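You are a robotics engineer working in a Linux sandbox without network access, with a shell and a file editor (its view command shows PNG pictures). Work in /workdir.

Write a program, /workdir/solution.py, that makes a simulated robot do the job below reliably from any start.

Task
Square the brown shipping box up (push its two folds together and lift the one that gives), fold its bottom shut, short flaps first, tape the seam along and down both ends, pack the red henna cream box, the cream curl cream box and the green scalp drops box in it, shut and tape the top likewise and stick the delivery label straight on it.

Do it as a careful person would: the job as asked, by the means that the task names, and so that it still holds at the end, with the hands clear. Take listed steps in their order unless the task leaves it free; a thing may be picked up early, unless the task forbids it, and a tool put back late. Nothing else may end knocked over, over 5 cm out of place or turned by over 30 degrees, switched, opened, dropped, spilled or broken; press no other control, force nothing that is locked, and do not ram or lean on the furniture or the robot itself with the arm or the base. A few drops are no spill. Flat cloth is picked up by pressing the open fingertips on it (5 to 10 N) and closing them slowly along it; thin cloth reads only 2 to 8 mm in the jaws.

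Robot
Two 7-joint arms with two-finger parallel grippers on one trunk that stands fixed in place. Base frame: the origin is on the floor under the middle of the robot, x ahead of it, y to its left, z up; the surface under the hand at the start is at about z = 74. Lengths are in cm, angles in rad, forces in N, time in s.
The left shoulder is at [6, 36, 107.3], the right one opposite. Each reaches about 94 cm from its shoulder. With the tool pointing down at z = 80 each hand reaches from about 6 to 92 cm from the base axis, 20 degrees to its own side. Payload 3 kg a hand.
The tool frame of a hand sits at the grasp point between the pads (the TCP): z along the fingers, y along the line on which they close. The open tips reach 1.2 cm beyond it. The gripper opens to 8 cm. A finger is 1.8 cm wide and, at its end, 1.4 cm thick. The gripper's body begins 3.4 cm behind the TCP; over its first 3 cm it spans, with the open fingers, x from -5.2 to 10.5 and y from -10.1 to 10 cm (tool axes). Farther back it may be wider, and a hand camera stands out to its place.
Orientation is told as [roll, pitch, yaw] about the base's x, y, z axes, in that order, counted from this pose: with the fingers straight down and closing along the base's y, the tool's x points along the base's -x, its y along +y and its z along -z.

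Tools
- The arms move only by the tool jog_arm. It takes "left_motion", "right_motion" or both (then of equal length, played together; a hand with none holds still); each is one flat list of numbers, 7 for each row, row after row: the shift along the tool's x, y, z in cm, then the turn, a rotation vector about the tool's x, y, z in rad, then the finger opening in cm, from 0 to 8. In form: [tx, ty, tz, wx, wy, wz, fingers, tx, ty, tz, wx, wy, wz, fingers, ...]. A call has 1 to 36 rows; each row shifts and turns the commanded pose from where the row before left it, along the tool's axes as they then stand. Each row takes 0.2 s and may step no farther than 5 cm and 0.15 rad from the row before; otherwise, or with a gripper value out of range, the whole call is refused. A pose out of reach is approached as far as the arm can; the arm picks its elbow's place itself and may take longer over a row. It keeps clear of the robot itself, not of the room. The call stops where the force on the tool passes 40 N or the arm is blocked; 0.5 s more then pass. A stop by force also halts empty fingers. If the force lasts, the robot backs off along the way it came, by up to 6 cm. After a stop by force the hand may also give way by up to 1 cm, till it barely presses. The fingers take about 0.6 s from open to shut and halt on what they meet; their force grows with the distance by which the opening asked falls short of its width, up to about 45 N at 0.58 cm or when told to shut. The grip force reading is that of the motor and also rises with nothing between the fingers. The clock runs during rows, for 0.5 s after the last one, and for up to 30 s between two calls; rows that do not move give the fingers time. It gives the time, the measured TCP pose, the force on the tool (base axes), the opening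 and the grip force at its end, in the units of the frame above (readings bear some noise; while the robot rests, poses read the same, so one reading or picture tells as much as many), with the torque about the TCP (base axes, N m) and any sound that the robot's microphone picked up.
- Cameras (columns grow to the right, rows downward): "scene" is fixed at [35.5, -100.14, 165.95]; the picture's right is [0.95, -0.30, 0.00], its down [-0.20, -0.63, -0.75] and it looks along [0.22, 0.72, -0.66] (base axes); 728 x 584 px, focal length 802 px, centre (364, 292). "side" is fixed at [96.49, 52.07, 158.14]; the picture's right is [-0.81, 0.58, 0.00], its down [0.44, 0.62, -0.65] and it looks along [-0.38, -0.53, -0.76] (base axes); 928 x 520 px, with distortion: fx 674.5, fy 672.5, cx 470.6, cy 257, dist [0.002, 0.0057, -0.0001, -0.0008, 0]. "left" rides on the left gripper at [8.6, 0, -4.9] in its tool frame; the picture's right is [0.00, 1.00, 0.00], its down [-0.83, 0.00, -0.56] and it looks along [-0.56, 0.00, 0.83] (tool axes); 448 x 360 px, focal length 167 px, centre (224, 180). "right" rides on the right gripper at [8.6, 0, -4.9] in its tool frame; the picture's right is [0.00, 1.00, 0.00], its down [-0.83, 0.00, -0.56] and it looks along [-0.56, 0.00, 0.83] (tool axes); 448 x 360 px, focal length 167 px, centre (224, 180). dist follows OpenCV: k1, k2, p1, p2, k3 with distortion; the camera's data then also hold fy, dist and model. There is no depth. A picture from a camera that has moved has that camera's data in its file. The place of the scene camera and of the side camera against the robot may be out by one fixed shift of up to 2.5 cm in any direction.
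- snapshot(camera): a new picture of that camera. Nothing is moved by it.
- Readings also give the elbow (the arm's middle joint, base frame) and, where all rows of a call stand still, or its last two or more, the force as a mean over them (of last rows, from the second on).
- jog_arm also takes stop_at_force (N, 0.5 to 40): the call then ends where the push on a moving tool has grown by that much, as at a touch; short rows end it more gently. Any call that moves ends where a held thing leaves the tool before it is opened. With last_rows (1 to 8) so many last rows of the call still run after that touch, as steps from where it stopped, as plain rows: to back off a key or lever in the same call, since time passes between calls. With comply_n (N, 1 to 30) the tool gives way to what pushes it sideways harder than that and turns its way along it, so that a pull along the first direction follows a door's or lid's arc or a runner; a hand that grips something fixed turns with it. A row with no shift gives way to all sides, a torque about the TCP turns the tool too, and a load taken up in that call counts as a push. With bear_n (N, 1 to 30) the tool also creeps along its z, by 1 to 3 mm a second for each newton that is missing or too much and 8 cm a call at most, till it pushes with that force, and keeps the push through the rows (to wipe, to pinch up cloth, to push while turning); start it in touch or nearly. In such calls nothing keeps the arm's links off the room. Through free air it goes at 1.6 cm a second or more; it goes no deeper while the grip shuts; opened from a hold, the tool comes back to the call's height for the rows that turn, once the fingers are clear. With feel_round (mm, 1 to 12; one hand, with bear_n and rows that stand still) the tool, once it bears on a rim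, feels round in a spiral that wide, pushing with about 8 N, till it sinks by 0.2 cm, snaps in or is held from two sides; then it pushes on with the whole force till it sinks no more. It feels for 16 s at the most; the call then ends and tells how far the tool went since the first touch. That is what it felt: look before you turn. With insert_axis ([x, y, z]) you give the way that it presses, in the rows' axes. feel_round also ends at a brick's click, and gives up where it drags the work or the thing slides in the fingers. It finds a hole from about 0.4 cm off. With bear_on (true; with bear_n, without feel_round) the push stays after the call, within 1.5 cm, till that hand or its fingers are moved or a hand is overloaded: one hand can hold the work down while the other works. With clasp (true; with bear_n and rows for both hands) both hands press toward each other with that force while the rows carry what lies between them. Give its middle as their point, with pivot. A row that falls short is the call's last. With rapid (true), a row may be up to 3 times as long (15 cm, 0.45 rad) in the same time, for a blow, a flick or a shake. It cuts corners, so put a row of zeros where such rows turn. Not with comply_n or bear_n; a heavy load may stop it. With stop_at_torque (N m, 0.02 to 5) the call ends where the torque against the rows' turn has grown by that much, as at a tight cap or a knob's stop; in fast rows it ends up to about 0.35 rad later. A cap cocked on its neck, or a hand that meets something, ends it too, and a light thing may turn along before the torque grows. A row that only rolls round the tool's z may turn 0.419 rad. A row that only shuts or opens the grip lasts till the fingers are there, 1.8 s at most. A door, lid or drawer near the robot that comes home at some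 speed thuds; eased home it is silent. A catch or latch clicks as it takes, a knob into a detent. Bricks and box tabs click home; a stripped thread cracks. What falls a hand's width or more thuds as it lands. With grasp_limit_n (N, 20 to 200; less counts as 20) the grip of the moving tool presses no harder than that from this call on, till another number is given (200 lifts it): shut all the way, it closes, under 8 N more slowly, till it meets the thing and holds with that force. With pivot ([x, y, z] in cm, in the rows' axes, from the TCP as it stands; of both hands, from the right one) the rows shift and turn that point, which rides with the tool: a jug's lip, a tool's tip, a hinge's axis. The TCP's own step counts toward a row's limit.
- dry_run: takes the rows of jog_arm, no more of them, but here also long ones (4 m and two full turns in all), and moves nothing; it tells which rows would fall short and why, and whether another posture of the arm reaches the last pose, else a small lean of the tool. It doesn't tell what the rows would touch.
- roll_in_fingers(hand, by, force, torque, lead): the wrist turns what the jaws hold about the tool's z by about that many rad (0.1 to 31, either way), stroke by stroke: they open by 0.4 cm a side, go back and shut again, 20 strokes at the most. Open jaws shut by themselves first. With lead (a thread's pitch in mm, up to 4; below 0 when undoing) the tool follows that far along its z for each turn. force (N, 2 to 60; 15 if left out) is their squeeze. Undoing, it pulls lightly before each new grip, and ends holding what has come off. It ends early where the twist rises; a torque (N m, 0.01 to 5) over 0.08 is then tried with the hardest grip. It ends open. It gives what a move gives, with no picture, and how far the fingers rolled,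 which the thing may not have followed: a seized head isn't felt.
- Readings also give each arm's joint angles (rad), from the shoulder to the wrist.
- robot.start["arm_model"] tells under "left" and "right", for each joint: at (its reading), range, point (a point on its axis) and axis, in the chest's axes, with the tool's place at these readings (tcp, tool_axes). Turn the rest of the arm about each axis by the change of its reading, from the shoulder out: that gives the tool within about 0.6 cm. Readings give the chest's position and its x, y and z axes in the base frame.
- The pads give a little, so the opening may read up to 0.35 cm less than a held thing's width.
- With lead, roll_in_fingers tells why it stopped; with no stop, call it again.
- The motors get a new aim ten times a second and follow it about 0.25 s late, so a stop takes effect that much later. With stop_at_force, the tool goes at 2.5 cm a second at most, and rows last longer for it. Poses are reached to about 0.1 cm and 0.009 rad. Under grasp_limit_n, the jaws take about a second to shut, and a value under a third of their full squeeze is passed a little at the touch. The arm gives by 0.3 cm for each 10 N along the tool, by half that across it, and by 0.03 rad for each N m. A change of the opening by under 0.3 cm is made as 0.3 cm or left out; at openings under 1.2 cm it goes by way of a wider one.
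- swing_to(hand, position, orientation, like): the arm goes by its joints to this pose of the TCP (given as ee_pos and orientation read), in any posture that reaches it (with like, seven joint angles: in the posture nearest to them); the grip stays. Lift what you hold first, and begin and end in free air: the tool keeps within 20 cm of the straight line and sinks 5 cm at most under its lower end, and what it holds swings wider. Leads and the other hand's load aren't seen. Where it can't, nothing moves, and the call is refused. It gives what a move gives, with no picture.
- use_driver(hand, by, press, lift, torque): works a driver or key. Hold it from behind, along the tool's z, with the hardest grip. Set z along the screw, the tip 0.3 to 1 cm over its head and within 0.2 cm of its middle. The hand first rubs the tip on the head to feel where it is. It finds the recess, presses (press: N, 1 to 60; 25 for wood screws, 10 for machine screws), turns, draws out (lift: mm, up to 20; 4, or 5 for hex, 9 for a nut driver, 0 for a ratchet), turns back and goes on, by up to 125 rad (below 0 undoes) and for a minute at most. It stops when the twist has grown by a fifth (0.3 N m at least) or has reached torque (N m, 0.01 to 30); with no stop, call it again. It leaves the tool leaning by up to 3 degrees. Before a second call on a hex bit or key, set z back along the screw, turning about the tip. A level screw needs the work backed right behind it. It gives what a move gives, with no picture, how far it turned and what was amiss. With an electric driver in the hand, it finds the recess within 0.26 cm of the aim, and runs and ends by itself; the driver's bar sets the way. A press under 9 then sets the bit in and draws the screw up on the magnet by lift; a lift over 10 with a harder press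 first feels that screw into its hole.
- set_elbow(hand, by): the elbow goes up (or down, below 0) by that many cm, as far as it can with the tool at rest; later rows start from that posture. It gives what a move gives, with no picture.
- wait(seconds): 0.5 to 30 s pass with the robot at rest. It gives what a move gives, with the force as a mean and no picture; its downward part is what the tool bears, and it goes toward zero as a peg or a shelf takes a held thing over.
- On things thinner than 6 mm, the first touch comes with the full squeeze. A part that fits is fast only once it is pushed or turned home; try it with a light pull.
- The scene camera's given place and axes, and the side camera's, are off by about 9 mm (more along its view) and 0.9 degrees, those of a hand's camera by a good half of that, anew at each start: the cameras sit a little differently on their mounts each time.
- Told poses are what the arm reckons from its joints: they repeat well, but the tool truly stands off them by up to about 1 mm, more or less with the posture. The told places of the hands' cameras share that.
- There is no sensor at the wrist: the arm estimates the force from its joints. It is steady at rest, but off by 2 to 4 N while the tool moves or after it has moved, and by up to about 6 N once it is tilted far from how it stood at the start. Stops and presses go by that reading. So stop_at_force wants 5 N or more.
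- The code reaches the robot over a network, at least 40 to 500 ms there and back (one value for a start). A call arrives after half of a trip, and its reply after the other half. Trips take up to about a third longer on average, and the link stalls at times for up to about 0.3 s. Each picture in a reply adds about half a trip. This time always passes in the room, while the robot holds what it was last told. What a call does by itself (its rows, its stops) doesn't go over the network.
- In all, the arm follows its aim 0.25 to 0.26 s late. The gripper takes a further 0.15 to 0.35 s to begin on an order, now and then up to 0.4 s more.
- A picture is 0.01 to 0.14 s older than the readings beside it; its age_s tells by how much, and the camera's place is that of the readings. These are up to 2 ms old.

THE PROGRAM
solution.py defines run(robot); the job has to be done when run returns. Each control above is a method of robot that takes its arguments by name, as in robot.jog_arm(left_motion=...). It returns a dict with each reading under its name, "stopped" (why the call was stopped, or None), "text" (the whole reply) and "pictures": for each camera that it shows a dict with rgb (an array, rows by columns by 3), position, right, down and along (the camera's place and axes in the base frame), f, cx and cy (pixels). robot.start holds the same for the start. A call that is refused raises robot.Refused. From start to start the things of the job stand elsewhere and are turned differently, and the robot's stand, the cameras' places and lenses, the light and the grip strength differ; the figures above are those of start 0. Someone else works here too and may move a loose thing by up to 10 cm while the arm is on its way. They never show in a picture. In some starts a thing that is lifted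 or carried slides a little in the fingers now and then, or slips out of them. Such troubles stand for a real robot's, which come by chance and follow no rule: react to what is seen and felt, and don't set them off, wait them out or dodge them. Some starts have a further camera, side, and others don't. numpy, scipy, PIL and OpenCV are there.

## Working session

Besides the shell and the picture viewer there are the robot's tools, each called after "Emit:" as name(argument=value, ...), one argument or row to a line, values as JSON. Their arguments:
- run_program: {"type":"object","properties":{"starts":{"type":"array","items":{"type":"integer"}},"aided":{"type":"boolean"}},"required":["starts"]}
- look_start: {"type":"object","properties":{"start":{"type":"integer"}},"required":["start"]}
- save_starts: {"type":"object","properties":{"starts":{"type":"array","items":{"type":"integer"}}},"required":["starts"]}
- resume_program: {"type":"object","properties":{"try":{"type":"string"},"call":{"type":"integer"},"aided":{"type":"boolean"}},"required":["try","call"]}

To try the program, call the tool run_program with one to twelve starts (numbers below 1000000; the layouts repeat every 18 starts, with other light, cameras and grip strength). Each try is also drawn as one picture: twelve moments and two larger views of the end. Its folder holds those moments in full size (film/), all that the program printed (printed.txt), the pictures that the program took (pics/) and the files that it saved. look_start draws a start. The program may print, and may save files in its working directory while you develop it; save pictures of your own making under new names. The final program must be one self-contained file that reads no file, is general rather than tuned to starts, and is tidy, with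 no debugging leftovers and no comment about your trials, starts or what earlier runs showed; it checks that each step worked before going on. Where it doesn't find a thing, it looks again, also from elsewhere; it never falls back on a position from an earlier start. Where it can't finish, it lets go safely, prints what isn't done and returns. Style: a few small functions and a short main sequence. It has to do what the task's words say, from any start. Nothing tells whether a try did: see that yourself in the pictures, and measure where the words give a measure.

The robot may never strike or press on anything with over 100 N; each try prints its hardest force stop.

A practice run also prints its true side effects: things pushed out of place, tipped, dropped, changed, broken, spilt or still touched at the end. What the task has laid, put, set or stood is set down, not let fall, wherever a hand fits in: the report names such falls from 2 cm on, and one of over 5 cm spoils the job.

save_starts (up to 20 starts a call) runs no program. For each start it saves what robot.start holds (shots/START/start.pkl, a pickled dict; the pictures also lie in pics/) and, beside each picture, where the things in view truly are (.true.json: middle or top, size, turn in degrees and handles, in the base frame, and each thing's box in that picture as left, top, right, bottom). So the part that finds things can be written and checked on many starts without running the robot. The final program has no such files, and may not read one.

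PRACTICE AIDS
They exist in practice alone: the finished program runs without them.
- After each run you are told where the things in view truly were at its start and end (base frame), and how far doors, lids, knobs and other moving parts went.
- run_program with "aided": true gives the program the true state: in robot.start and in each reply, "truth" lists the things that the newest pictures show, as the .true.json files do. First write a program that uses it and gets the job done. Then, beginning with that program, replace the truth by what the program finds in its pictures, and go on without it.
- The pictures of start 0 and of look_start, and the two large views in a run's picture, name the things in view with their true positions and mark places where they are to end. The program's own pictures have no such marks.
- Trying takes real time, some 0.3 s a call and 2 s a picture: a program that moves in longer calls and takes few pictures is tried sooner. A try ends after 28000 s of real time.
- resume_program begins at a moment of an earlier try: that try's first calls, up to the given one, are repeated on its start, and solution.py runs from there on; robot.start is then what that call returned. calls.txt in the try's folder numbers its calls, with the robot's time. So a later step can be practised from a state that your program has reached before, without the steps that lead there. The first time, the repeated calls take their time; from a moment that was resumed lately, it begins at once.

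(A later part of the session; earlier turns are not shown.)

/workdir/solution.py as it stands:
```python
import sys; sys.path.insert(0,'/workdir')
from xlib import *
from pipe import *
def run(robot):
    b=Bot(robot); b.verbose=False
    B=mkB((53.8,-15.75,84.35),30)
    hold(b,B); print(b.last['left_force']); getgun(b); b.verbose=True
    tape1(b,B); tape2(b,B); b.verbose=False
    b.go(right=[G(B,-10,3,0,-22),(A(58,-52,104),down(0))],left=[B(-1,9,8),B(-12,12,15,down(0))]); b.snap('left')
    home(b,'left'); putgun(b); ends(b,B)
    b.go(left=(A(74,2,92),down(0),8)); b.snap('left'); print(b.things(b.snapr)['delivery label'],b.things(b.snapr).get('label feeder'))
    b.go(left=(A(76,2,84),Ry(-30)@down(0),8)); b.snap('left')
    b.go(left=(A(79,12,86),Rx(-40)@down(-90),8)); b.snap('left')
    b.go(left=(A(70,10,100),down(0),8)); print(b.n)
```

View /workdir/v/a.png

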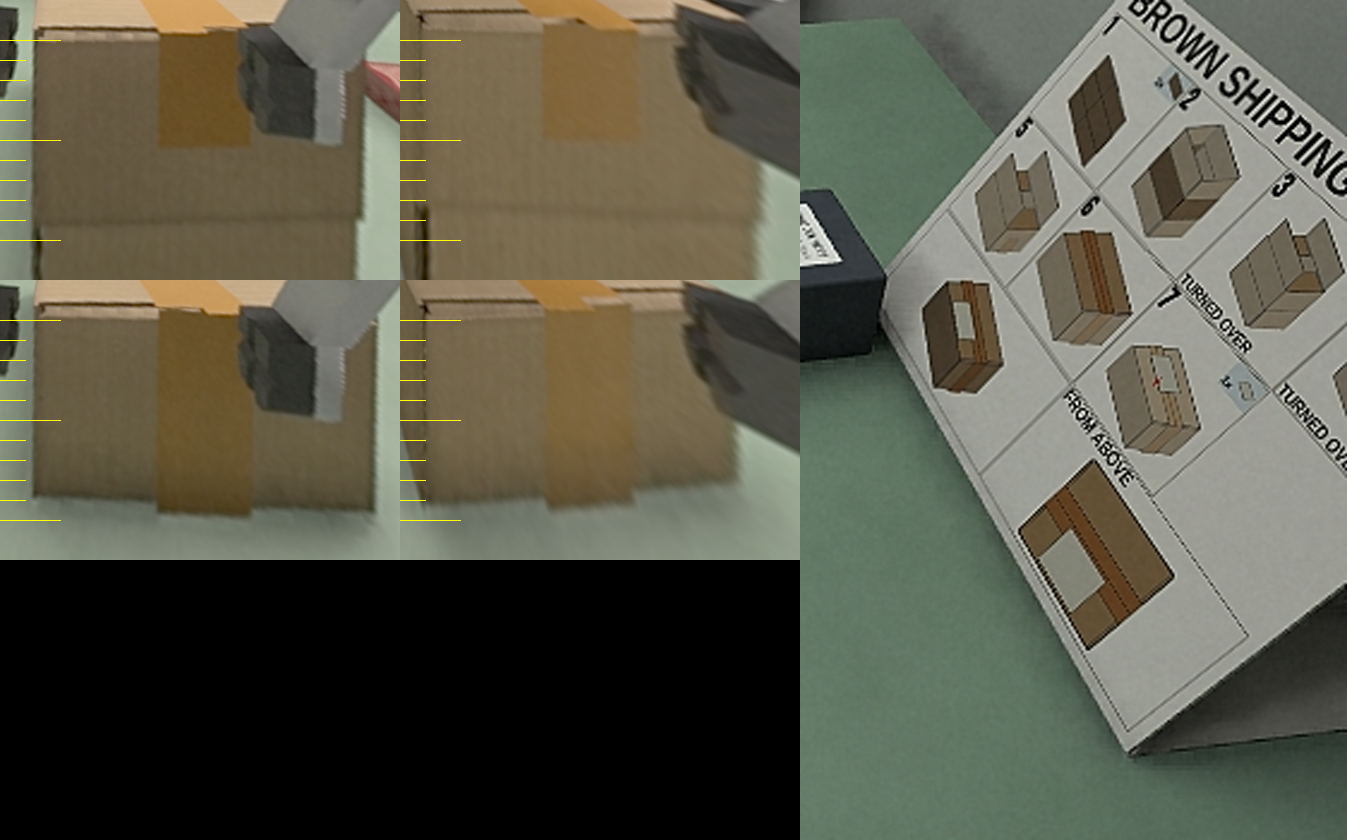

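```bash
cd /workdir && ls && cat xlib.py && cat boxlib.py
```

```text
__pycache__
boxlib.py
crop.py
dry.py
e1.py
ik1.py
kin.py
lay.py
mk.sh
pics
pipe.py
runs
shots
show.py
solution.py
st
start0
t.py
util.py
v
xlib.py
import re, numpy as np, cv2, time, pickle, os
from PIL import Image
from scipy.spatial.transform import Rotation as Rot
R0=np.diag([-1.,1,-1])
def rv(v): return Rot.from_rotvec(v).as_matrix()
def Rx(a): return rv([np.radians(a),0,0])
def Ry(a): return rv([0,np.radians(a),0])
def Rz(a): return rv([0,0,np.radians(a)])
def ori(o): return Rot.from_euler('xyz',o).as_matrix()@R0
def eul(R): return Rot.from_matrix(R@R0).as_euler('xyz')
def down(yaw=0): return Rz(yaw)@R0
def A(*a): return np.array(a,float)
def fm(v,n=1): return ','.join(('%.*f'%(n,x)).replace('-0.0','0').replace('0.0','0') if abs(x)<0.05 else '%.*f'%(n,x) for x in v)
class Bot:
    def __init__(s,robot):
        s.r=robot; s.last=robot.start; s.n=0
        s.cmd={h:s.pose(h) for h in ('left','right')}
        s.gap={h:float(np.clip(s.last[h+'_finger_gap'],0,8)) for h in ('left','right')}
        for h in s.gap:
            if s.last[h+'_grip_force']>8: s.gap[h]=0.
        s.mem={}; s.verbose=True
        f=s.find()
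        if f and s.last['t']>0: s.cmd,s.gap,s.mem,s.n=pickle.load(open(f,'rb')); print('resumed state at call',s.n)
        elif s.last['t']>0: print('NO STATE')
    def key(s):
        L=s.last; os.makedirs('/workdir/st',exist_ok=True)
        return '/workdir/st/%.1f_%s.pkl'%(L['t'],'_'.join('%.1f'%v for v in list(L['left_ee_pos'])+list(L['right_ee_pos'])))
    def find(s):
        v=lambda f:np.array([float(x) for x in os.path.basename(f)[:-4].split('_')])
        k=v(s.key()); c=['/workdir/st/'+f for f in os.listdir('/workdir/st') if np.abs(v(f)-k)[1:].max()<0.25 and abs(v(f)[0]-k[0])<0.7]
        return min(c,key=lambda f:(round(abs(v(f)[0]-k[0])/0.25),-os.path.getmtime(f))) if c else None
    def store(s): pickle.dump((s.cmd,s.gap,s.mem,s.n),open(s.key(),'wb'))
    def pose(s,h): return np.array(s.last[h+'_ee_pos']),ori(s.last[h+'_orientation'])
    def sync(s,h): s.cmd[h]=s.pose(h)
    def plan(s,h,wps,step,turn,ns=None):
        p,R=s.cmd[h]; g=s.gap[h]; out=[]
        for w in wps:
            q=p if w[0] is None else np.array(w[0],float); Q=R if len(w)<2 or w[1] is None else w[1]; g=g if len(w)<3 or w[2] is None else w[2]
            out.append((p,R,q,Q,g,max(1,int(np.ceil(max(np.linalg.norm(q-p)/step,Rot.from_matrix(R.T@Q).magnitude()/turn)-1e-6)))))
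            p,R=q,Q
        return out
    def go(s,left=None,right=None,step=3.,turn=0.12,tag='',**kw):
        W={h:(w if isinstance(w,list) else [w]) for h,w in (('left',left),('right',right)) if w is not None}
        P={h:s.plan(h,w,step,turn) for h,w in W.items()}
        m=max(len(p) for p in P.values()); poses={h:[] for h in P}
        for i in range(m):
            n=max(p[i][5] for p in P.values() if i<len(p))
            for h,pl in P.items():
                if i<len(pl):
                    p,R,q,Q,g,_=pl[i]; w=Rot.from_matrix(R.T@Q).as_rotvec()
                    poses[h]+=[(p+(q-p)*k/n,R@rv(w*k/n),g) for k in range(1,n+1)]
                else: poses[h]+=[poses[h][-1]]*n
        N=len(next(iter(poses.values())))
        a=0
        while a<N:
            args={}
            for h in poses:
                p,R=s.cmd[h]; rows=[]
                for q,Q,g in poses[h][a:a+36]:
                    rows+=[*(R.T@(q-p)),*Rot.from_matrix(R.T@Q).as_rotvec(),g]; p,R=q,Q
                args[h+'_motion']=[float(x) for x in rows]; s.cmd[h]=(p,R); s.gap[h]=g
            s.last=s.r.jog_arm(**args,**kw); s.n+=1
            s.report(tag,poses)
            if s.last['stopped'] or 'bear_n' in kw or 'comply_n' in kw or 'out of reach' in s.last['text']:
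                for h in (('left','right') if s.last['stopped'] else poses): s.sync(h)
            s.store()
            if s.last['stopped'] and 'passed its limit' in s.last['stopped']: raise SystemExit('force stop')
            if s.last['stopped'] and 'held thing' in s.last['stopped']: a+=int(re.search(r'row (\d+)',s.last['text']).group(1))-1; continue
            if s.last['stopped']: break
            a+=36
        return s.last
    def report(s,tag,hs):
        L=s.last; t=f"#{s.n} {tag}"
        for h in hs:
            p,R=s.pose(h); c,C=s.cmd[h]
            t+=f" |{h[0]} {fm(p)} e {fm(p-c)} a{np.degrees(Rot.from_matrix(C.T@R).magnitude()):.0f} F {fm(L[h+'_force'],0)} g{L[h+'_finger_gap']:.1f}"+(f" T {fm(L[h+'_ft_torque'],2)}" if getattr(s,'tq',0) else '')
        extra=[l for l in L['text'].split('\n') if not l.startswith(('t:','left_','right_','chest','left joints','right joints','stops so far')) and l not in s.__dict__.setdefault('seen',[]) and not (l.startswith('hardest') and s.seen.append(l))]
        if s.verbose or extra or L['stopped']: print(t, ' '.join(extra).replace('the force on the tool','F').split('; the commanded')[0][:200], s.brief())
    def swing(s,h,p,R,like=None):
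        kw={} if like is None else dict(like=[float(x) for x in like])
        s.last=s.r.swing_to(hand=h,position=[float(x) for x in p],orientation=[float(x) for x in eul(R)],**kw); s.n+=1
        s.cmd[h]=(np.array(p,float),R); s.report('swing',[h]); s.verbose and print('   q',s.last[h+'_joint angles']); s.sync(h); s.store()
    def wait(s,t=0.5):
        s.last=s.r.wait(seconds=t); s.n+=1; s.report('wait',[]); s.store()
    def snap(s,cam,name=None):
        r=s.r.snapshot(camera=cam); s.n+=1; s.snapr=r; p=r['pictures'][cam]
        if name: pickle.dump(p,open(name+'.pkl','wb'))
        return p
    def things(s,r=None):
        return {t['name'].replace('brown shipping box','box'):t for t in (r or s.last).get('truth',[])}

    def state(s,r=None):
        T=s.things(r); o=[]
        for n,t in T.items():
            if 'now' in t: o.append(''.join(w[0] for w in n.split()[1:])+'=%.0f'%t['now'])
        if 'box' in T: t=T['box']; o.append(f"box{t['centre']} y{t['yaw']} t{t['tilt']}")
        elif 'box inside' in T: o.append(f"in{T['box inside']['top']}")
        print('     ',' '.join(sorted(o)))
    def brief(s,r=None):
        T=s.things(r); o={}
        for n,t in T.items():
            if 'now' in t:
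                k=''.join(w[0] for w in n.split()[1:])
                if k=='bw': o['W']=180-t['now']
                elif k[1]=='w': o['W']=t['now']
                elif abs(t["now"])>1.5 and not (k[1]=="b" and abs(t["now"]-90)<1): o[k[:2]]=t['now']
        t=' '.join(('%s=%.1f' if kv[0]=='W' else '%s=%.0f')%kv for kv in sorted(o.items()))
        if 'box' in T: b=T['box']; t+=f" B {fm(b['centre'])} y{b['yaw']:.0f} t{b['tilt']}"
        return '|| '+t if t!=getattr(s,'lastb','') and not setattr(s,'lastb',t) else ''
    def rel(s,h,*d): return (s.cmd[h][0]+np.array(d,float),)
from kin import *
class BF:
    """standing box frame from truth: x along the length, z up, origin at the centre of the upper rim"""
    def __init__(s,b,yaw0=0):
        T=dict(b.things())
        for cam in ('side','scene',None):
            if 'box' in T and ('box back wall' in T or 'box inside' in T): break
            b.snap(cam); T.update(b.things(b.snapr))
        s.T=T; t=T['box']; y=t['yaw']; f=A(*t['centre'])
        s.yaw=(y-yaw0+90)%180-90+yaw0; s.R=Rz(s.yaw)
        if 'box back wall' in T: s.c=(f+A(*T['box back wall']['centre']))/2+A(0,0,5.05)
        else: n=Rz(y)@A(0,1,0); n*=np.sign((A(*T['box inside']['top'])-f)@n); s.c=f+n*8.65+A(0,0,5.05)
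    def __call__(s,x,y,z,R=None,g=None): return (s.c+s.R@A(x,y,z),None if R is None else s.R@R,g)
def shorts(b,B,sk=0):
    lean=8
    def P(sg,d,h,v):
        R=Ry(sg*lean)@down(90); tip=A(sg*(12.2-d)+sk*v,v,h)
        return B(*(tip+R@A(0,-sg*5.4,-1.2)),R,8)
    b.go(left=[P(-1,-3,16,2.6),P(-1,-2,7,2.6)],right=[P(1,-3,16,2.6),P(1,-2,7,2.6)])
    for d,h in ((0.3,7),(3,5.8),(4.8,4),(5.7,2),(5.9,0),(5.5,-1.8),(5.0,-3.2)):
        b.go(left=P(-1,d,h,2.6),right=P(1,d,h,2.6),step=1)
    b.wait(1)
    b.go(left=[P(-1,5,3,2.6),P(-1,2,13,2.6)],right=[P(1,5,3,2.6),P(1,2,13,2.6)])
def LP(B,sg,x,d,h,lean=35,g=8):
    """inner finger's leading corner d inward of the crease of the long flap at side sg, h over the rim"""
    R=Rx(-sg*lean)@down(0 if sg>0 else 180); tip=A(x,sg*(8.7-d),h)
    n=R[:,1]*np.sign(R[1,1])*-sg
    return B(*(tip-n*(g/2+1.4)-R[:,2]*1.2),R,g)
def longs(b,B):
    b.go(left=[B(-8,4,14,down(0),8),B(0,4.2,14,down(-90),8),B(0,4.2,5)],right=[B(16,-10,16,down(120)),LP(B,-1,6,-4,14),LP(B,-1,6,-2.5,7)])
    b.go(left=B(0,4.2,0.9),step=1)
    for d,h in ((0.3,7),(3,6.5),(5,5.5),(6.3,4.3),(7,3)):
        b.go(right=LP(B,-1,6,d,h),step=1)
    b.snap('right')
    b.go(left=[B(0,4.4,13),B(-6,14,16,down(0)),LP(B,1,-6.5,-4,14,g=3),LP(B,1,-6.5,-2.5,7,g=3)])
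    for d,h in ((7,1.5),(6.5,0.3)):
        b.go(right=LP(B,-1,6.5,d,h,25),step=1)
    for d,h,l in ((0.3,7,35),(2.5,6.3,30),(4.5,5,20),(6,2.5,10),(7,0.3,0)):
        b.go(left=LP(B,1,-6.5,d,h,l,3),step=1)
    b.snap('side')
    b.go(left=B(-6.5,0,1.4,down(0),3),step=1)
    b.go(right=[LP(B,-1,6.5,5,3,25),B(12,-20,14,down(150))]); b.wait(1)
    b.snap('side'); b.wait(.5)
ROLLER=A(-19.5,-3.4,0)
def G(B,x,z,lean,y=0):
    R=Ry(-lean)@frame((0,1,0),(0,0,1))
    return B(*(A(x,y,z)-R@ROLLER),R)
def getgun(b,c=(82.2,-55.4),yaw=16):
    H=A(*c,76.9)+Rz(yaw)@A(-9.36,-1.67,0); p=H+Rz(yaw)@A(4,0,0); b.mem['gun']=(p,yaw)
    b.go(right=[(p+A(-5,5,28),down(yaw),6),(p+A(0,0,8),),(p,)],step=4); b.go(right=(None,None,0)); b.wait()
    b.go(right=(p+A(0,0,10),))
def mkB(c,yaw):
    B=BF.__new__(BF); B.c=np.array(c,float); B.yaw=yaw; B.R=Rz(yaw); return B
def track(h,q,poses,show=True):
    a=ARM[h]; ms=[]; q=np.array(q,float); p0,R0_=a.fk(q)[:2]
    for w in poses:
        p,R=w[0],w[1]; v=Rot.from_matrix(R0_.T@R).as_rotvec(); n=int(max(np.linalg.norm(p-p0)/4,np.linalg.norm(v)/.2))+1
        for k in range(1,n+1): q,e=a.ik(p0+(p-p0)*k/n,R0_@rv(v*k/n),q,14,pref=q+0.15*((a.rng.mean(1)-q)*(np.minimum(q-a.rng[:,0],a.rng[:,1]-q)<0.5)))
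        p0,R0_=p,R; ms.append(a.margin(q) if e<0.3 else -e)
        if show: P=a.fk(q)[2]; print(fm(p),'q',fm(q,2),'m %.2f e %.1f'%(a.margin(q),e),'elb',fm(P[3],0),'wr',fm(P[5],0))
    return ms,q
```

```bash
cd /workdir && cat pipe.py && cat kin.py && cat util.py && cat mk.sh
```

```text
from boxlib import *
import boxlib
def stand(b,c,YAW):
    p=A(*c,0)+Rz(YAW)@A(2.1,8.5,0)
    b.go(left=[(A(p[0]+4,p[1],106),down(-25)),(p+A(0,0,104),down(YAW))],right=(A(50,-45,110),down(0)),turn=.15)
    b.go(left=[(p+A(0,0,99.3),),(None,None,3),(None,None,3),(None,None,3)],step=1)
    b.go(left=[(p+A(0,0,112),None,3)])
def shorts(b,B,sk=0,gap=2.6,hold=2):
    def P(sg,d,h,sh=0,g=8):
        v=2.6*sg
        return B(sg*(17.72-d)+sk*v*min(1,max(0,1.2-d/5)),v-sg*sh,h+.44,Ry(8*sg)@down(90*sg),g)
    b.go(left=[P(-1,-1.5,12),P(-1,-1.5,5.3)],right=[P(1,-1.5,12),P(1,-1.5,5.3)],turn=.15,step=4)
    k=sk*4
    W=[(0.3,5.3,0),(2.6,4.6,0),(4.3,3.4,.1*k),(5.5,2.1,.3*k),(6.1,1.0,.5*k),(6.3,0.3,.7*k),(6.3,-0.4,.7*k),(6.3,-1.8,.4*k),(6.3,-3.05,0)]
    b.go(left=[P(-1,*w) for w in W],right=[P(1,*w) for w in W],step=.7)
    W=[(6.3,-3.05,0,g) for g in np.linspace(7,gap,6)]
    b.go(left=[P(-1,*w) for w in W],right=[P(1,*w) for w in W])
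    b.wait(hold)
    W=[(6.3,-3.05,0,6),(6.3,3,0,8),(3,12)]
    b.go(left=[P(-1,*w) for w in W],right=[P(1,*w) for w in W])
def FP(B,sg,d,h,lean=35,x=4):
    R=Rx(-sg*lean)@down(-90*sg)
    return B(*(A(x,sg*(8.7-d),h)-R@A(-0.9,0,1.2)),R,8)
def longs(b,B):
    def go(W,**k): b.go(left=[FP(B,1,*w,x=0) for w in W],right=[FP(B,-1,*w,x=0) for w in W],**k)
    go([(-7,12),(-2.5,7)],turn=.15,step=4)
    go([(0.3,7),(3,6.3),(4.7,5),(5.5,3),(5.7,1.8),(5.7,1.2)],step=1)
    b.wait(3)
    go([(4,4),(0,8),(-6,8)])
def hold(b,B):
    R=Ry(-8)@down(0)
    b.go(left=[B(-9,10,14,R,8),B(-9,0,12),B(-9,0,7)],turn=.15,step=4)
    b.go(left=B(-9,0,0.9),step=1)
def tape1(b,B):
    b.go(right=[(A(58,-52,104),down(0)),G(B,0,0,15,-24),G(B,8,4,20,-10),G(B,15.5,3,18),G(B,15,-5,3)],turn=.12,step=3)
    b.snap('right')
    b.go(right=G(B,12.1,-5,0),step=0.7)
    b.go(right=[G(B,12.1,-2,0)],step=1)
    for x,z,l in ((12.1,0,0),(12.1,1.0,0),(11.7,1.4,3),(10,1.4,5),(2.5,1.4,5)):
        b.go(right=G(B,x,z,l),step=1)
    RL=Rx(-17)@down(-90)
    b.go(left=[B(-9,0,5),B(-9,12,8,Rx(-15)@down(-45),8),B(-2,10,5,RL),B(-1,7.6,2.5,RL)],turn=.15)
    b.go(left=B(-1,7.6,0.95),step=0.5)
def tape2(b,B):
    for x,z,l in ((-6,1.4,8),(-12.4,1.4,8),(-13.0,1.15,10),(-13.2,0.7,18),(-13.1,0.2,32),(-12.8,-.3,48),(-12.6,-1.2,60),(-12.5,-5,60)):
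        b.go(right=G(B,x,z,l),step=1)
    b.snap('scene'); b.snap('side')
    for x,z,l in ((-14,-5,57),(-16,-5,50),(-18,-5,43),(-19,-3,35),(-19,3,20)):
        b.go(right=G(B,x,z,l),step=1)
def CP(sg,p,yaw,phi,out,lean=47):
    R=Rz(yaw)@Ry(phi)@Rx(-sg*lean)@down(-90*sg)
    return (p+Rz(yaw)@A(0,sg*(8.85+out),0)-R@A(-0.9,0,1.2),R,5)
def clasp(b,W,press=-.35):
    """W: (point, yaw, phi) of the clasp"""
    def go(L,**k): b.go(left=[CP(1,*w) for w in L],right=[CP(-1,*w) for w in L],**k)
    p,y,f=W[0]; up=A(0,0,6)
    go([(p+2*up,y,min(f,30),9),(p+up/2,y,f,3.5),(p,y,f,2)],turn=.15,step=4)
    go([(p,y,f,press)],step=.5)
    for w in W[1:]: go([(*w,press)],step=2,turn=.1)
    p,y,f=W[-1]
    go([(p,y,f,2.5),(p+up,y,max(f,0),5),(p+2*up,y,10,9)])
def turn(b,B,c,yaw):
    z=B.c[2]-3; p0=A(*B.c[:2],z); p1=A(*c,z)
    n0,n1=B.R[:,1],Rz(yaw)[:,1]; k=np.linalg.solve(np.c_[n0,n1][:2],(p1-p0)[:2]); m=p0+k[0]*n0; print('turn',fm(k))
    clasp(b,[(p0,B.yaw,15)]+[(m,y,15) for y in np.linspace(B.yaw,yaw,7)]+[(p1,yaw,15)],press=-.1)
def RP(sg,p,yaw,a,out=0,tilt=17):
    R=Rz(yaw)@Ry(a-90)@Rx(-sg*(90-tilt))@down(90*sg)
    return (p+Rz(yaw)@A(0,sg*(8.85+out),0)-R@A(0.9,0,1.2),R,5)
def roll(b,p0,yaw,K,c,press=-.45):
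    def go(L,**k): b.go(left=[RP(1,*w) for w in L],right=[RP(-1,*w) for w in L],**k)
    go([(p0+A(0,0,3),yaw,0,4),(p0,yaw,0,1.5)],turn=.15)
    go([(p0,yaw,0,press)],step=.5)
    W=[]
    for a,e in ((0,1.5),(15,1.5),(30,1.5),(45,1.5),(60,1.5),(75,1.5),(90,1.5)):
        t=a/90; W.append((A(*(p0[:2]*(1-t)+A(*c)*t),74+e-min((Ry(a)@A(x,0,z))[2] for x,z in K)),yaw,a,press))
    go(W,step=2,turn=.1)
    p=W[-1][0]-A(0,0,1.5)
    go([(p,yaw,90,press)],step=.5)
    go([(p,yaw,90,2),(p+A(0,0,5),yaw,90,4)])
    return p
def flip(b,B,c):
    y=B.yaw; p=A(*B.c[:2],87.6)
    for h,sg in (('left',1),('right',-1)):
        w=RP(sg,p+A(0,0,12),y,30,8); b.swing(h,w[0],w[1],like=[0,.7,.4,2.1,1.9,1.1,-1] if sg>0 else [-.3,.5,.1,2.3,1.7,1.4,-1])
    p=roll(b,p,y,[(x,z) for x in (-12.4,12.4) for z in (5.4,-13.6)],A(*c)+A(2.5,0))
    roll(b,p+Rz(y)@A(-2.5,0,0),y,[(x,z) for z in (-12.4,12.4) for x in (7.9,-11.1)],c)
def putgun(b):
    p,yaw=b.mem['gun']
    b.go(right=[(A(58,-52,104),down(0)),(p+A(0,0,10),down(yaw)),(p+A(0,0,1.5),)],turn=.15,step=4)
    b.go(right=(p+A(0,0,.1),),step=.5); b.go(right=[(None,None,6)]*4+[(p+A(0,0,10),),(A(60,-45,105),down(0))])
def home(b,*hs):
    for h in hs: b.swing(h,A(48,25 if h=='left' else -48,108),down(0),like=[.2,0,0,2.2,0,.9,.1])
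def ends(b,B,far=True):
    b.go(right=[B(-10,-22,10,down(0)),B(-21,-6,4,down(10))],turn=.15,step=4); b.snap('right')
    if far: b.go(right=[B(-10,-22,10,down(0)),B(10,-20,8,down(90)),B(17,-8,6,down(135))],turn=.15,step=4); b.snap('right'); b.go(right=[B(10,-20,8,down(90)),(A(50,-48,105),down(0))],turn=.15,step=4)
def pick(b,t):
    for k in range(2):
        w,l,h=t['size']; y=t['yaw']+90
        y=(y+170)%180-170; R=down(y); p=A(*t['centre'][:2],74+h-.8)-2.65*R[:,0]
        b.go(left=[(p+A(0,0,20),R,w+2),(p+A(0,0,6),)][k:],turn=.15,step=4); b.snap('left'); t=b.things(b.snapr)[t['name']]
    b.go(left=(p,),step=1.5)
    b.go(left=(None,None,0),grasp_limit_n=20); b.wait(1)
    b.go(left=(p+A(0,0,21),))
    return w,h
def put(b,B,w,h,x,tau,floor):
    R=Ry(tau)@down(-90); t=np.radians(abs(tau)); c=A(x,0,floor+h/2*np.cos(t)+w/2*np.sin(t)+.15)
    p=c+R@A(-2.65,0,.8-h/2); R0=down(-90)
    b.go(left=[B(0,-2.65,14,R0),B(0,-2.65,6)],turn=.15,step=4); b.snap('left')
    b.go(left=[B(0,-2.65,2),B(p[0]*.6,-2.65,p[2]+4.5,R),B(p[0],-2.65,p[2]+3.5),B(*p)],step=1)
    b.go(left=[(None,None,w+.9)]*4)
    b.go(left=[B(p[0]*.8,-2.65,p[2]+3.5),B(0,-2.65,3,R0),B(0,-2.65,14)],step=1.5); b.snap('left')
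    print([(t['centre'],t['yaw'],t['tilt'],fm(B.R.T@(A(*t['centre'])-B.c))) for n,t in b.things(b.snapr).items() if 'cream' in n or 'green' in n])
def pack(b,B,T,k=0):
    for n,x,tau,f in (('green scalp drops box',-3.4,16,-9.8),('cream curl cream box',2.4,-8,-9.7),('red henna cream box',0,0,-5.9))[k:]:
        put(b,B,*pick(b,T[n]),x,tau,f)
from xlib import *
from util import load
M=load(0)['arm_model']
class Arm:
    def __init__(s,h):
        m=M[h]; s.h=h; s.q0=np.array(m['at']); s.rng=np.array(m['range']); s.P=np.array(m['point'])+A(0,0,107.3); s.W=np.array(m['axis']); s.W/=np.linalg.norm(s.W,axis=1)[:,None]
        s.p0=np.array(m['tcp'])+A(0,0,107.3); s.R0=Rot.from_matrix(np.array(m['tool_axes']).T).as_matrix()
    def fk(s,q):
        R=np.eye(3); t=np.zeros(3); P=[];W=[]
        for i in range(7):
            P.append(R@s.P[i]+t); W.append(R@s.W[i])
            w=W[-1]; a=q[i]-s.q0[i]; K=np.array([[0,-w[2],w[1]],[w[2],0,-w[0]],[-w[1],w[0],0]]); Q=np.eye(3)+np.sin(a)*K+(1-np.cos(a))*K@K
            R=Q@R; t=Q@(t-P[-1])+P[-1]
        return R@s.p0+t,R@s.R0,np.array(P),np.array(W)
    def ik(s,p,R,q,it=80,pref=None):
        q=np.array(q,float)
        for k in range(it):
            x,X,P,W=s.fk(q); e=np.r_[(p-x)/50,Rot.from_matrix(R@X.T).as_rotvec()]
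            J=np.vstack([np.cross(W,x-P).T/50,W.T]); Jp=J.T@np.linalg.inv(J@J.T+1e-3*np.eye(6))
            dq=Jp@e
            if pref is not None and k<it-10: dq+=(np.eye(7)-Jp@J)@(0.2*(pref-q))
            elif np.linalg.norm(e)<1e-4: break
            q=np.clip(q+dq*min(1,0.4/max(np.abs(dq).max(),1e-9)),s.rng[:,0],s.rng[:,1])
        x,X,P,W=s.fk(q); return q,np.linalg.norm(p-x)+50*Rot.from_matrix(R@X.T).magnitude()
    def margin(s,q): return np.minimum(q-s.rng[:,0],s.rng[:,1]-q).min()
    def solutions(s,p,R,n=30,seed=0):
        g=np.random.default_rng(seed); out=[]
        for i in range(n):
            q=np.array([0,0.3,0,2,0,0.9,-0.8])+g.uniform(-1,1,7)*A(1,.6,1,.6,2.5,1,2.5); q=np.clip(q,s.rng[:,0],s.rng[:,1])
            q,e=s.ik(p,R,q,60,pref=A(0,0.3,0,1.8,0,1.2,-0.8))
            if e<0.1 and not any(np.abs(q-o).max()<0.5 for o in out): out.append(q)
        return sorted(out,key=lambda q:-s.margin(q))
ARM={h:Arm(h) for h in ('left','right')}
def frame(z,x):
    z=np.array(z,float); z/=np.linalg.norm(z); x=np.array(x,float); x=x-z*(x@z); x/=np.linalg.norm(x); return np.column_stack([x,np.cross(z,x),z])
def show(h,p,R,n=20):
    a=ARM[h]; S=a.solutions(np.array(p,float),R,n)
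    print(h,fm(p),'z',fm(R[:,2]),'x',fm(R[:,0]))
    for q in S[:3]:
        P=a.fk(q)[2]; print('    q',fm(q,2),'m %.2f'%a.margin(q),'elbow',fm(P[3],0),'wrist',fm(P[5],0))
import pickle, json, glob, numpy as np, cv2
from PIL import Image
def load(s):
    return pickle.load(open(f'/workdir/shots/{s}/start.pkl','rb'))
def truth(s):
    T={}
    for f in glob.glob(f'/workdir/shots/{s}/pics/*.true.json'):
        for t in json.load(open(f))['things']: T[t['name']]=t
    return T
def save(name,img,scale=1):
    img=np.asarray(img)
    if scale!=1: img=cv2.resize(img,None,fx=scale,fy=scale,interpolation=cv2.INTER_CUBIC)
    Image.fromarray(img).save(f'/workdir/v/{name}.png')
def grid(imgs,cols,size=None):
    if size is None: size=(imgs[0].shape[1],imgs[0].shape[0])
    imgs=[cv2.resize(i,size,interpolation=cv2.INTER_AREA) if (i.shape[1],i.shape[0])!=size else i for i in imgs]
    while len(imgs)%cols: imgs.append(np.zeros_like(imgs[0]))
    return np.vstack([np.hstack(imgs[i:i+cols]) for i in range(0,len(imgs),cols)])
def proj(p,P):
    d=np.asarray(P,float)-p['position']; z=d@p['along']
    return np.stack([p['cx']+p['f']*(d@p['right'])/z, p['cy']+p.get('fy',p['f'])*(d@p['down'])/z],-1), z
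def ortho(p,z=74,xr=(15,115),yr=(-90,60),res=4):
    xs=np.arange(xr[1],xr[0],-1/res); ys=np.arange(yr[1],yr[0],-1/res)
    X,Y=np.meshgrid(xs,ys,indexing='ij')
    uv,d=proj(p,np.stack([X,Y,np.full_like(X,z)],-1)); uv[d<1]=-10
    return cv2.remap(p['rgb'],uv[...,0].astype('f4'),uv[...,1].astype('f4'),cv2.INTER_LINEAR)
#!/bin/bash
cd /workdir; (echo "import sys; sys.path.insert(0,'/workdir')"; echo "from xlib import *"; cat "$@") > solution.py
```

```bash
cd /workdir && ls runs | tr '\n' ' '; ls runs/006_start5 runs/012_start5; for r in 006 012 013; do echo "== $r"; cat runs/${r}_start5/solution.py 2>/dev/null | tail -n +3; done
```

```text
002_start0 003_start5 004_start5 005_start5 006_start5 007_start5 008_start5 009_start0 010_start0 011_start5 012_start5 013_start5 014_start5 015_start5 016_start5 017_start5 018_start5 019_start5 020_start5 021_start5 022_start5 023_start5 024_start5 025_start5 026_start5 027_start5 028_start5 029_start5 030_start5 031_start5 032_start5 033_start5 034_start5 035_start5 036_start5 037_start5 038_start5 039_start5 040_start5 041_start5 042_start5 043_start5 044_start5 045_start5 runs/006_start5:
calls.txt
film
film.png
pics
printed.txt
solution.py

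runs/012_start5:
calls.txt
film
film.png
pics
printed.txt
solution.py
== 006
def run(robot):
    b=Bot(robot)
    x=61.1; yl=-5.3; yc=-29.3
    L=down(-90); R=down(90)
    b.go(left=[(A(x,yl+2.5,90),L,5),(A(x,yl+2.5,75.5),)],right=[(A(x,yc-17-2.5,90),R,5),(A(x,yc-17-2.5,75.5),)])
    b.go(left=(A(x,yl-0.35,75.5),),right=(A(x,yc-17+0.35,75.5),),step=0.5)
    def F(th,pre,dz=0):
        t=np.radians(th); return (A(x,yc-17*np.cos(t)-0.85+pre,74.9+17*np.sin(t)+dz),)
    b.go(left=[(A(x,yl+0.8-p,75.5),) for p in (1.1,0.7,0.4,0.2,0.1)],right=[F(8,1.1),F(14,0.7),F(20,0.4),F(30,0.2),F(40,0.1,0.3)],step=0.7)
    def Lp(th):
        t=np.radians(th); return (A(x,yl+max(0.8,5.2-5/np.tan(t)+0.3/np.sin(t)),75.5),)
    for th in (50,60,70,80,90):
        b.go(left=Lp(th),right=F(th,0,-(th-50)/40),step=0.7)
    b.snap('scene'); b.snap('side')
    b.go(left=(b.cmd['left'][0]+A(0,3,0),),right=[F(80,0),F(70,0),F(60,0),F(50,-1),F(50,-6)],step=1)
    b.wait(3)
== 012
from kin import *
def run(robot):
    b=Bot(robot)
    b.go(right=b.rel('right',0,0.2,-1.7),step=0.3)
    if b.last['right_force'][2]<7: b.go(right=b.rel('right',0,0,-0.25),step=0.3)
    b.go(left=[(A(61,5,80),),(A(58,8,95),),(A(50,10,95),down(0),0),(A(51,7.5,79.3),)],right=(None,))
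    if b.things()['box']['centre'][1]>-16: return
    for x,y,yaw in ((50.5,4,0),(51,2,0),(51.5,0.3,0),(52.3,0.3,0),(52.6,0.3,8),(52.6,0.3,16)):
        b.go(left=(A(x,y,79.3),down(yaw)),step=0.7)
    b.snap('side')
    b.go(right=[b.rel('right',0,0,1),b.rel('right',0,-3,2),b.rel('right',0,-4,6)],step=0.5)
    b.go(left=(A(50,8,79.3),down(0)),step=0.7); b.wait(3)
    b.snap('side')
== 013
from kin import *
def run(robot):
    b=Bot(robot)
    b.go(right=(A(55,-40,108),),left=[(A(50,12,80),),(A(48,14,102),None,5)])
    T=b.things(); f=T['box back bottom flap']; print(f); yaw=T['box']['yaw']+90
    c=A(*f['centre']); d=Rz(yaw)@A(1,0,0)
    R=Rz(yaw)@frame((1,0,0),(0,1,0))
    b.swing('left',A(40,-5,104),Rz(yaw)@Ry(20)@frame((1,0,0),(0,1,0)),like=[0.76,0.56,0.32,2.14,-2.21,1.43,1.10])
    b.go(left=[(c-d*9,R,5),(c-d*2.2,R,5)])
    b.go(left=(None,None,0)); b.wait(0.5)
    b.snap('side')
    p=c-d*2.2
    b.go(left=[(p+A(0,0,6),Rz(yaw/2)@Ry(15)@frame((1,0,0),(0,1,0))),(A(47,-11,106),Ry(45)@frame((1,0,0),(0,1,0)))])
    b.snap('side')
    b.go(left=[(A(47,-11,106),Ry(90)@frame((1,0,0),(0,1,0)))])
    b.snap('side')
    print(b.things()['box'])
    b.wait(0.5)
```

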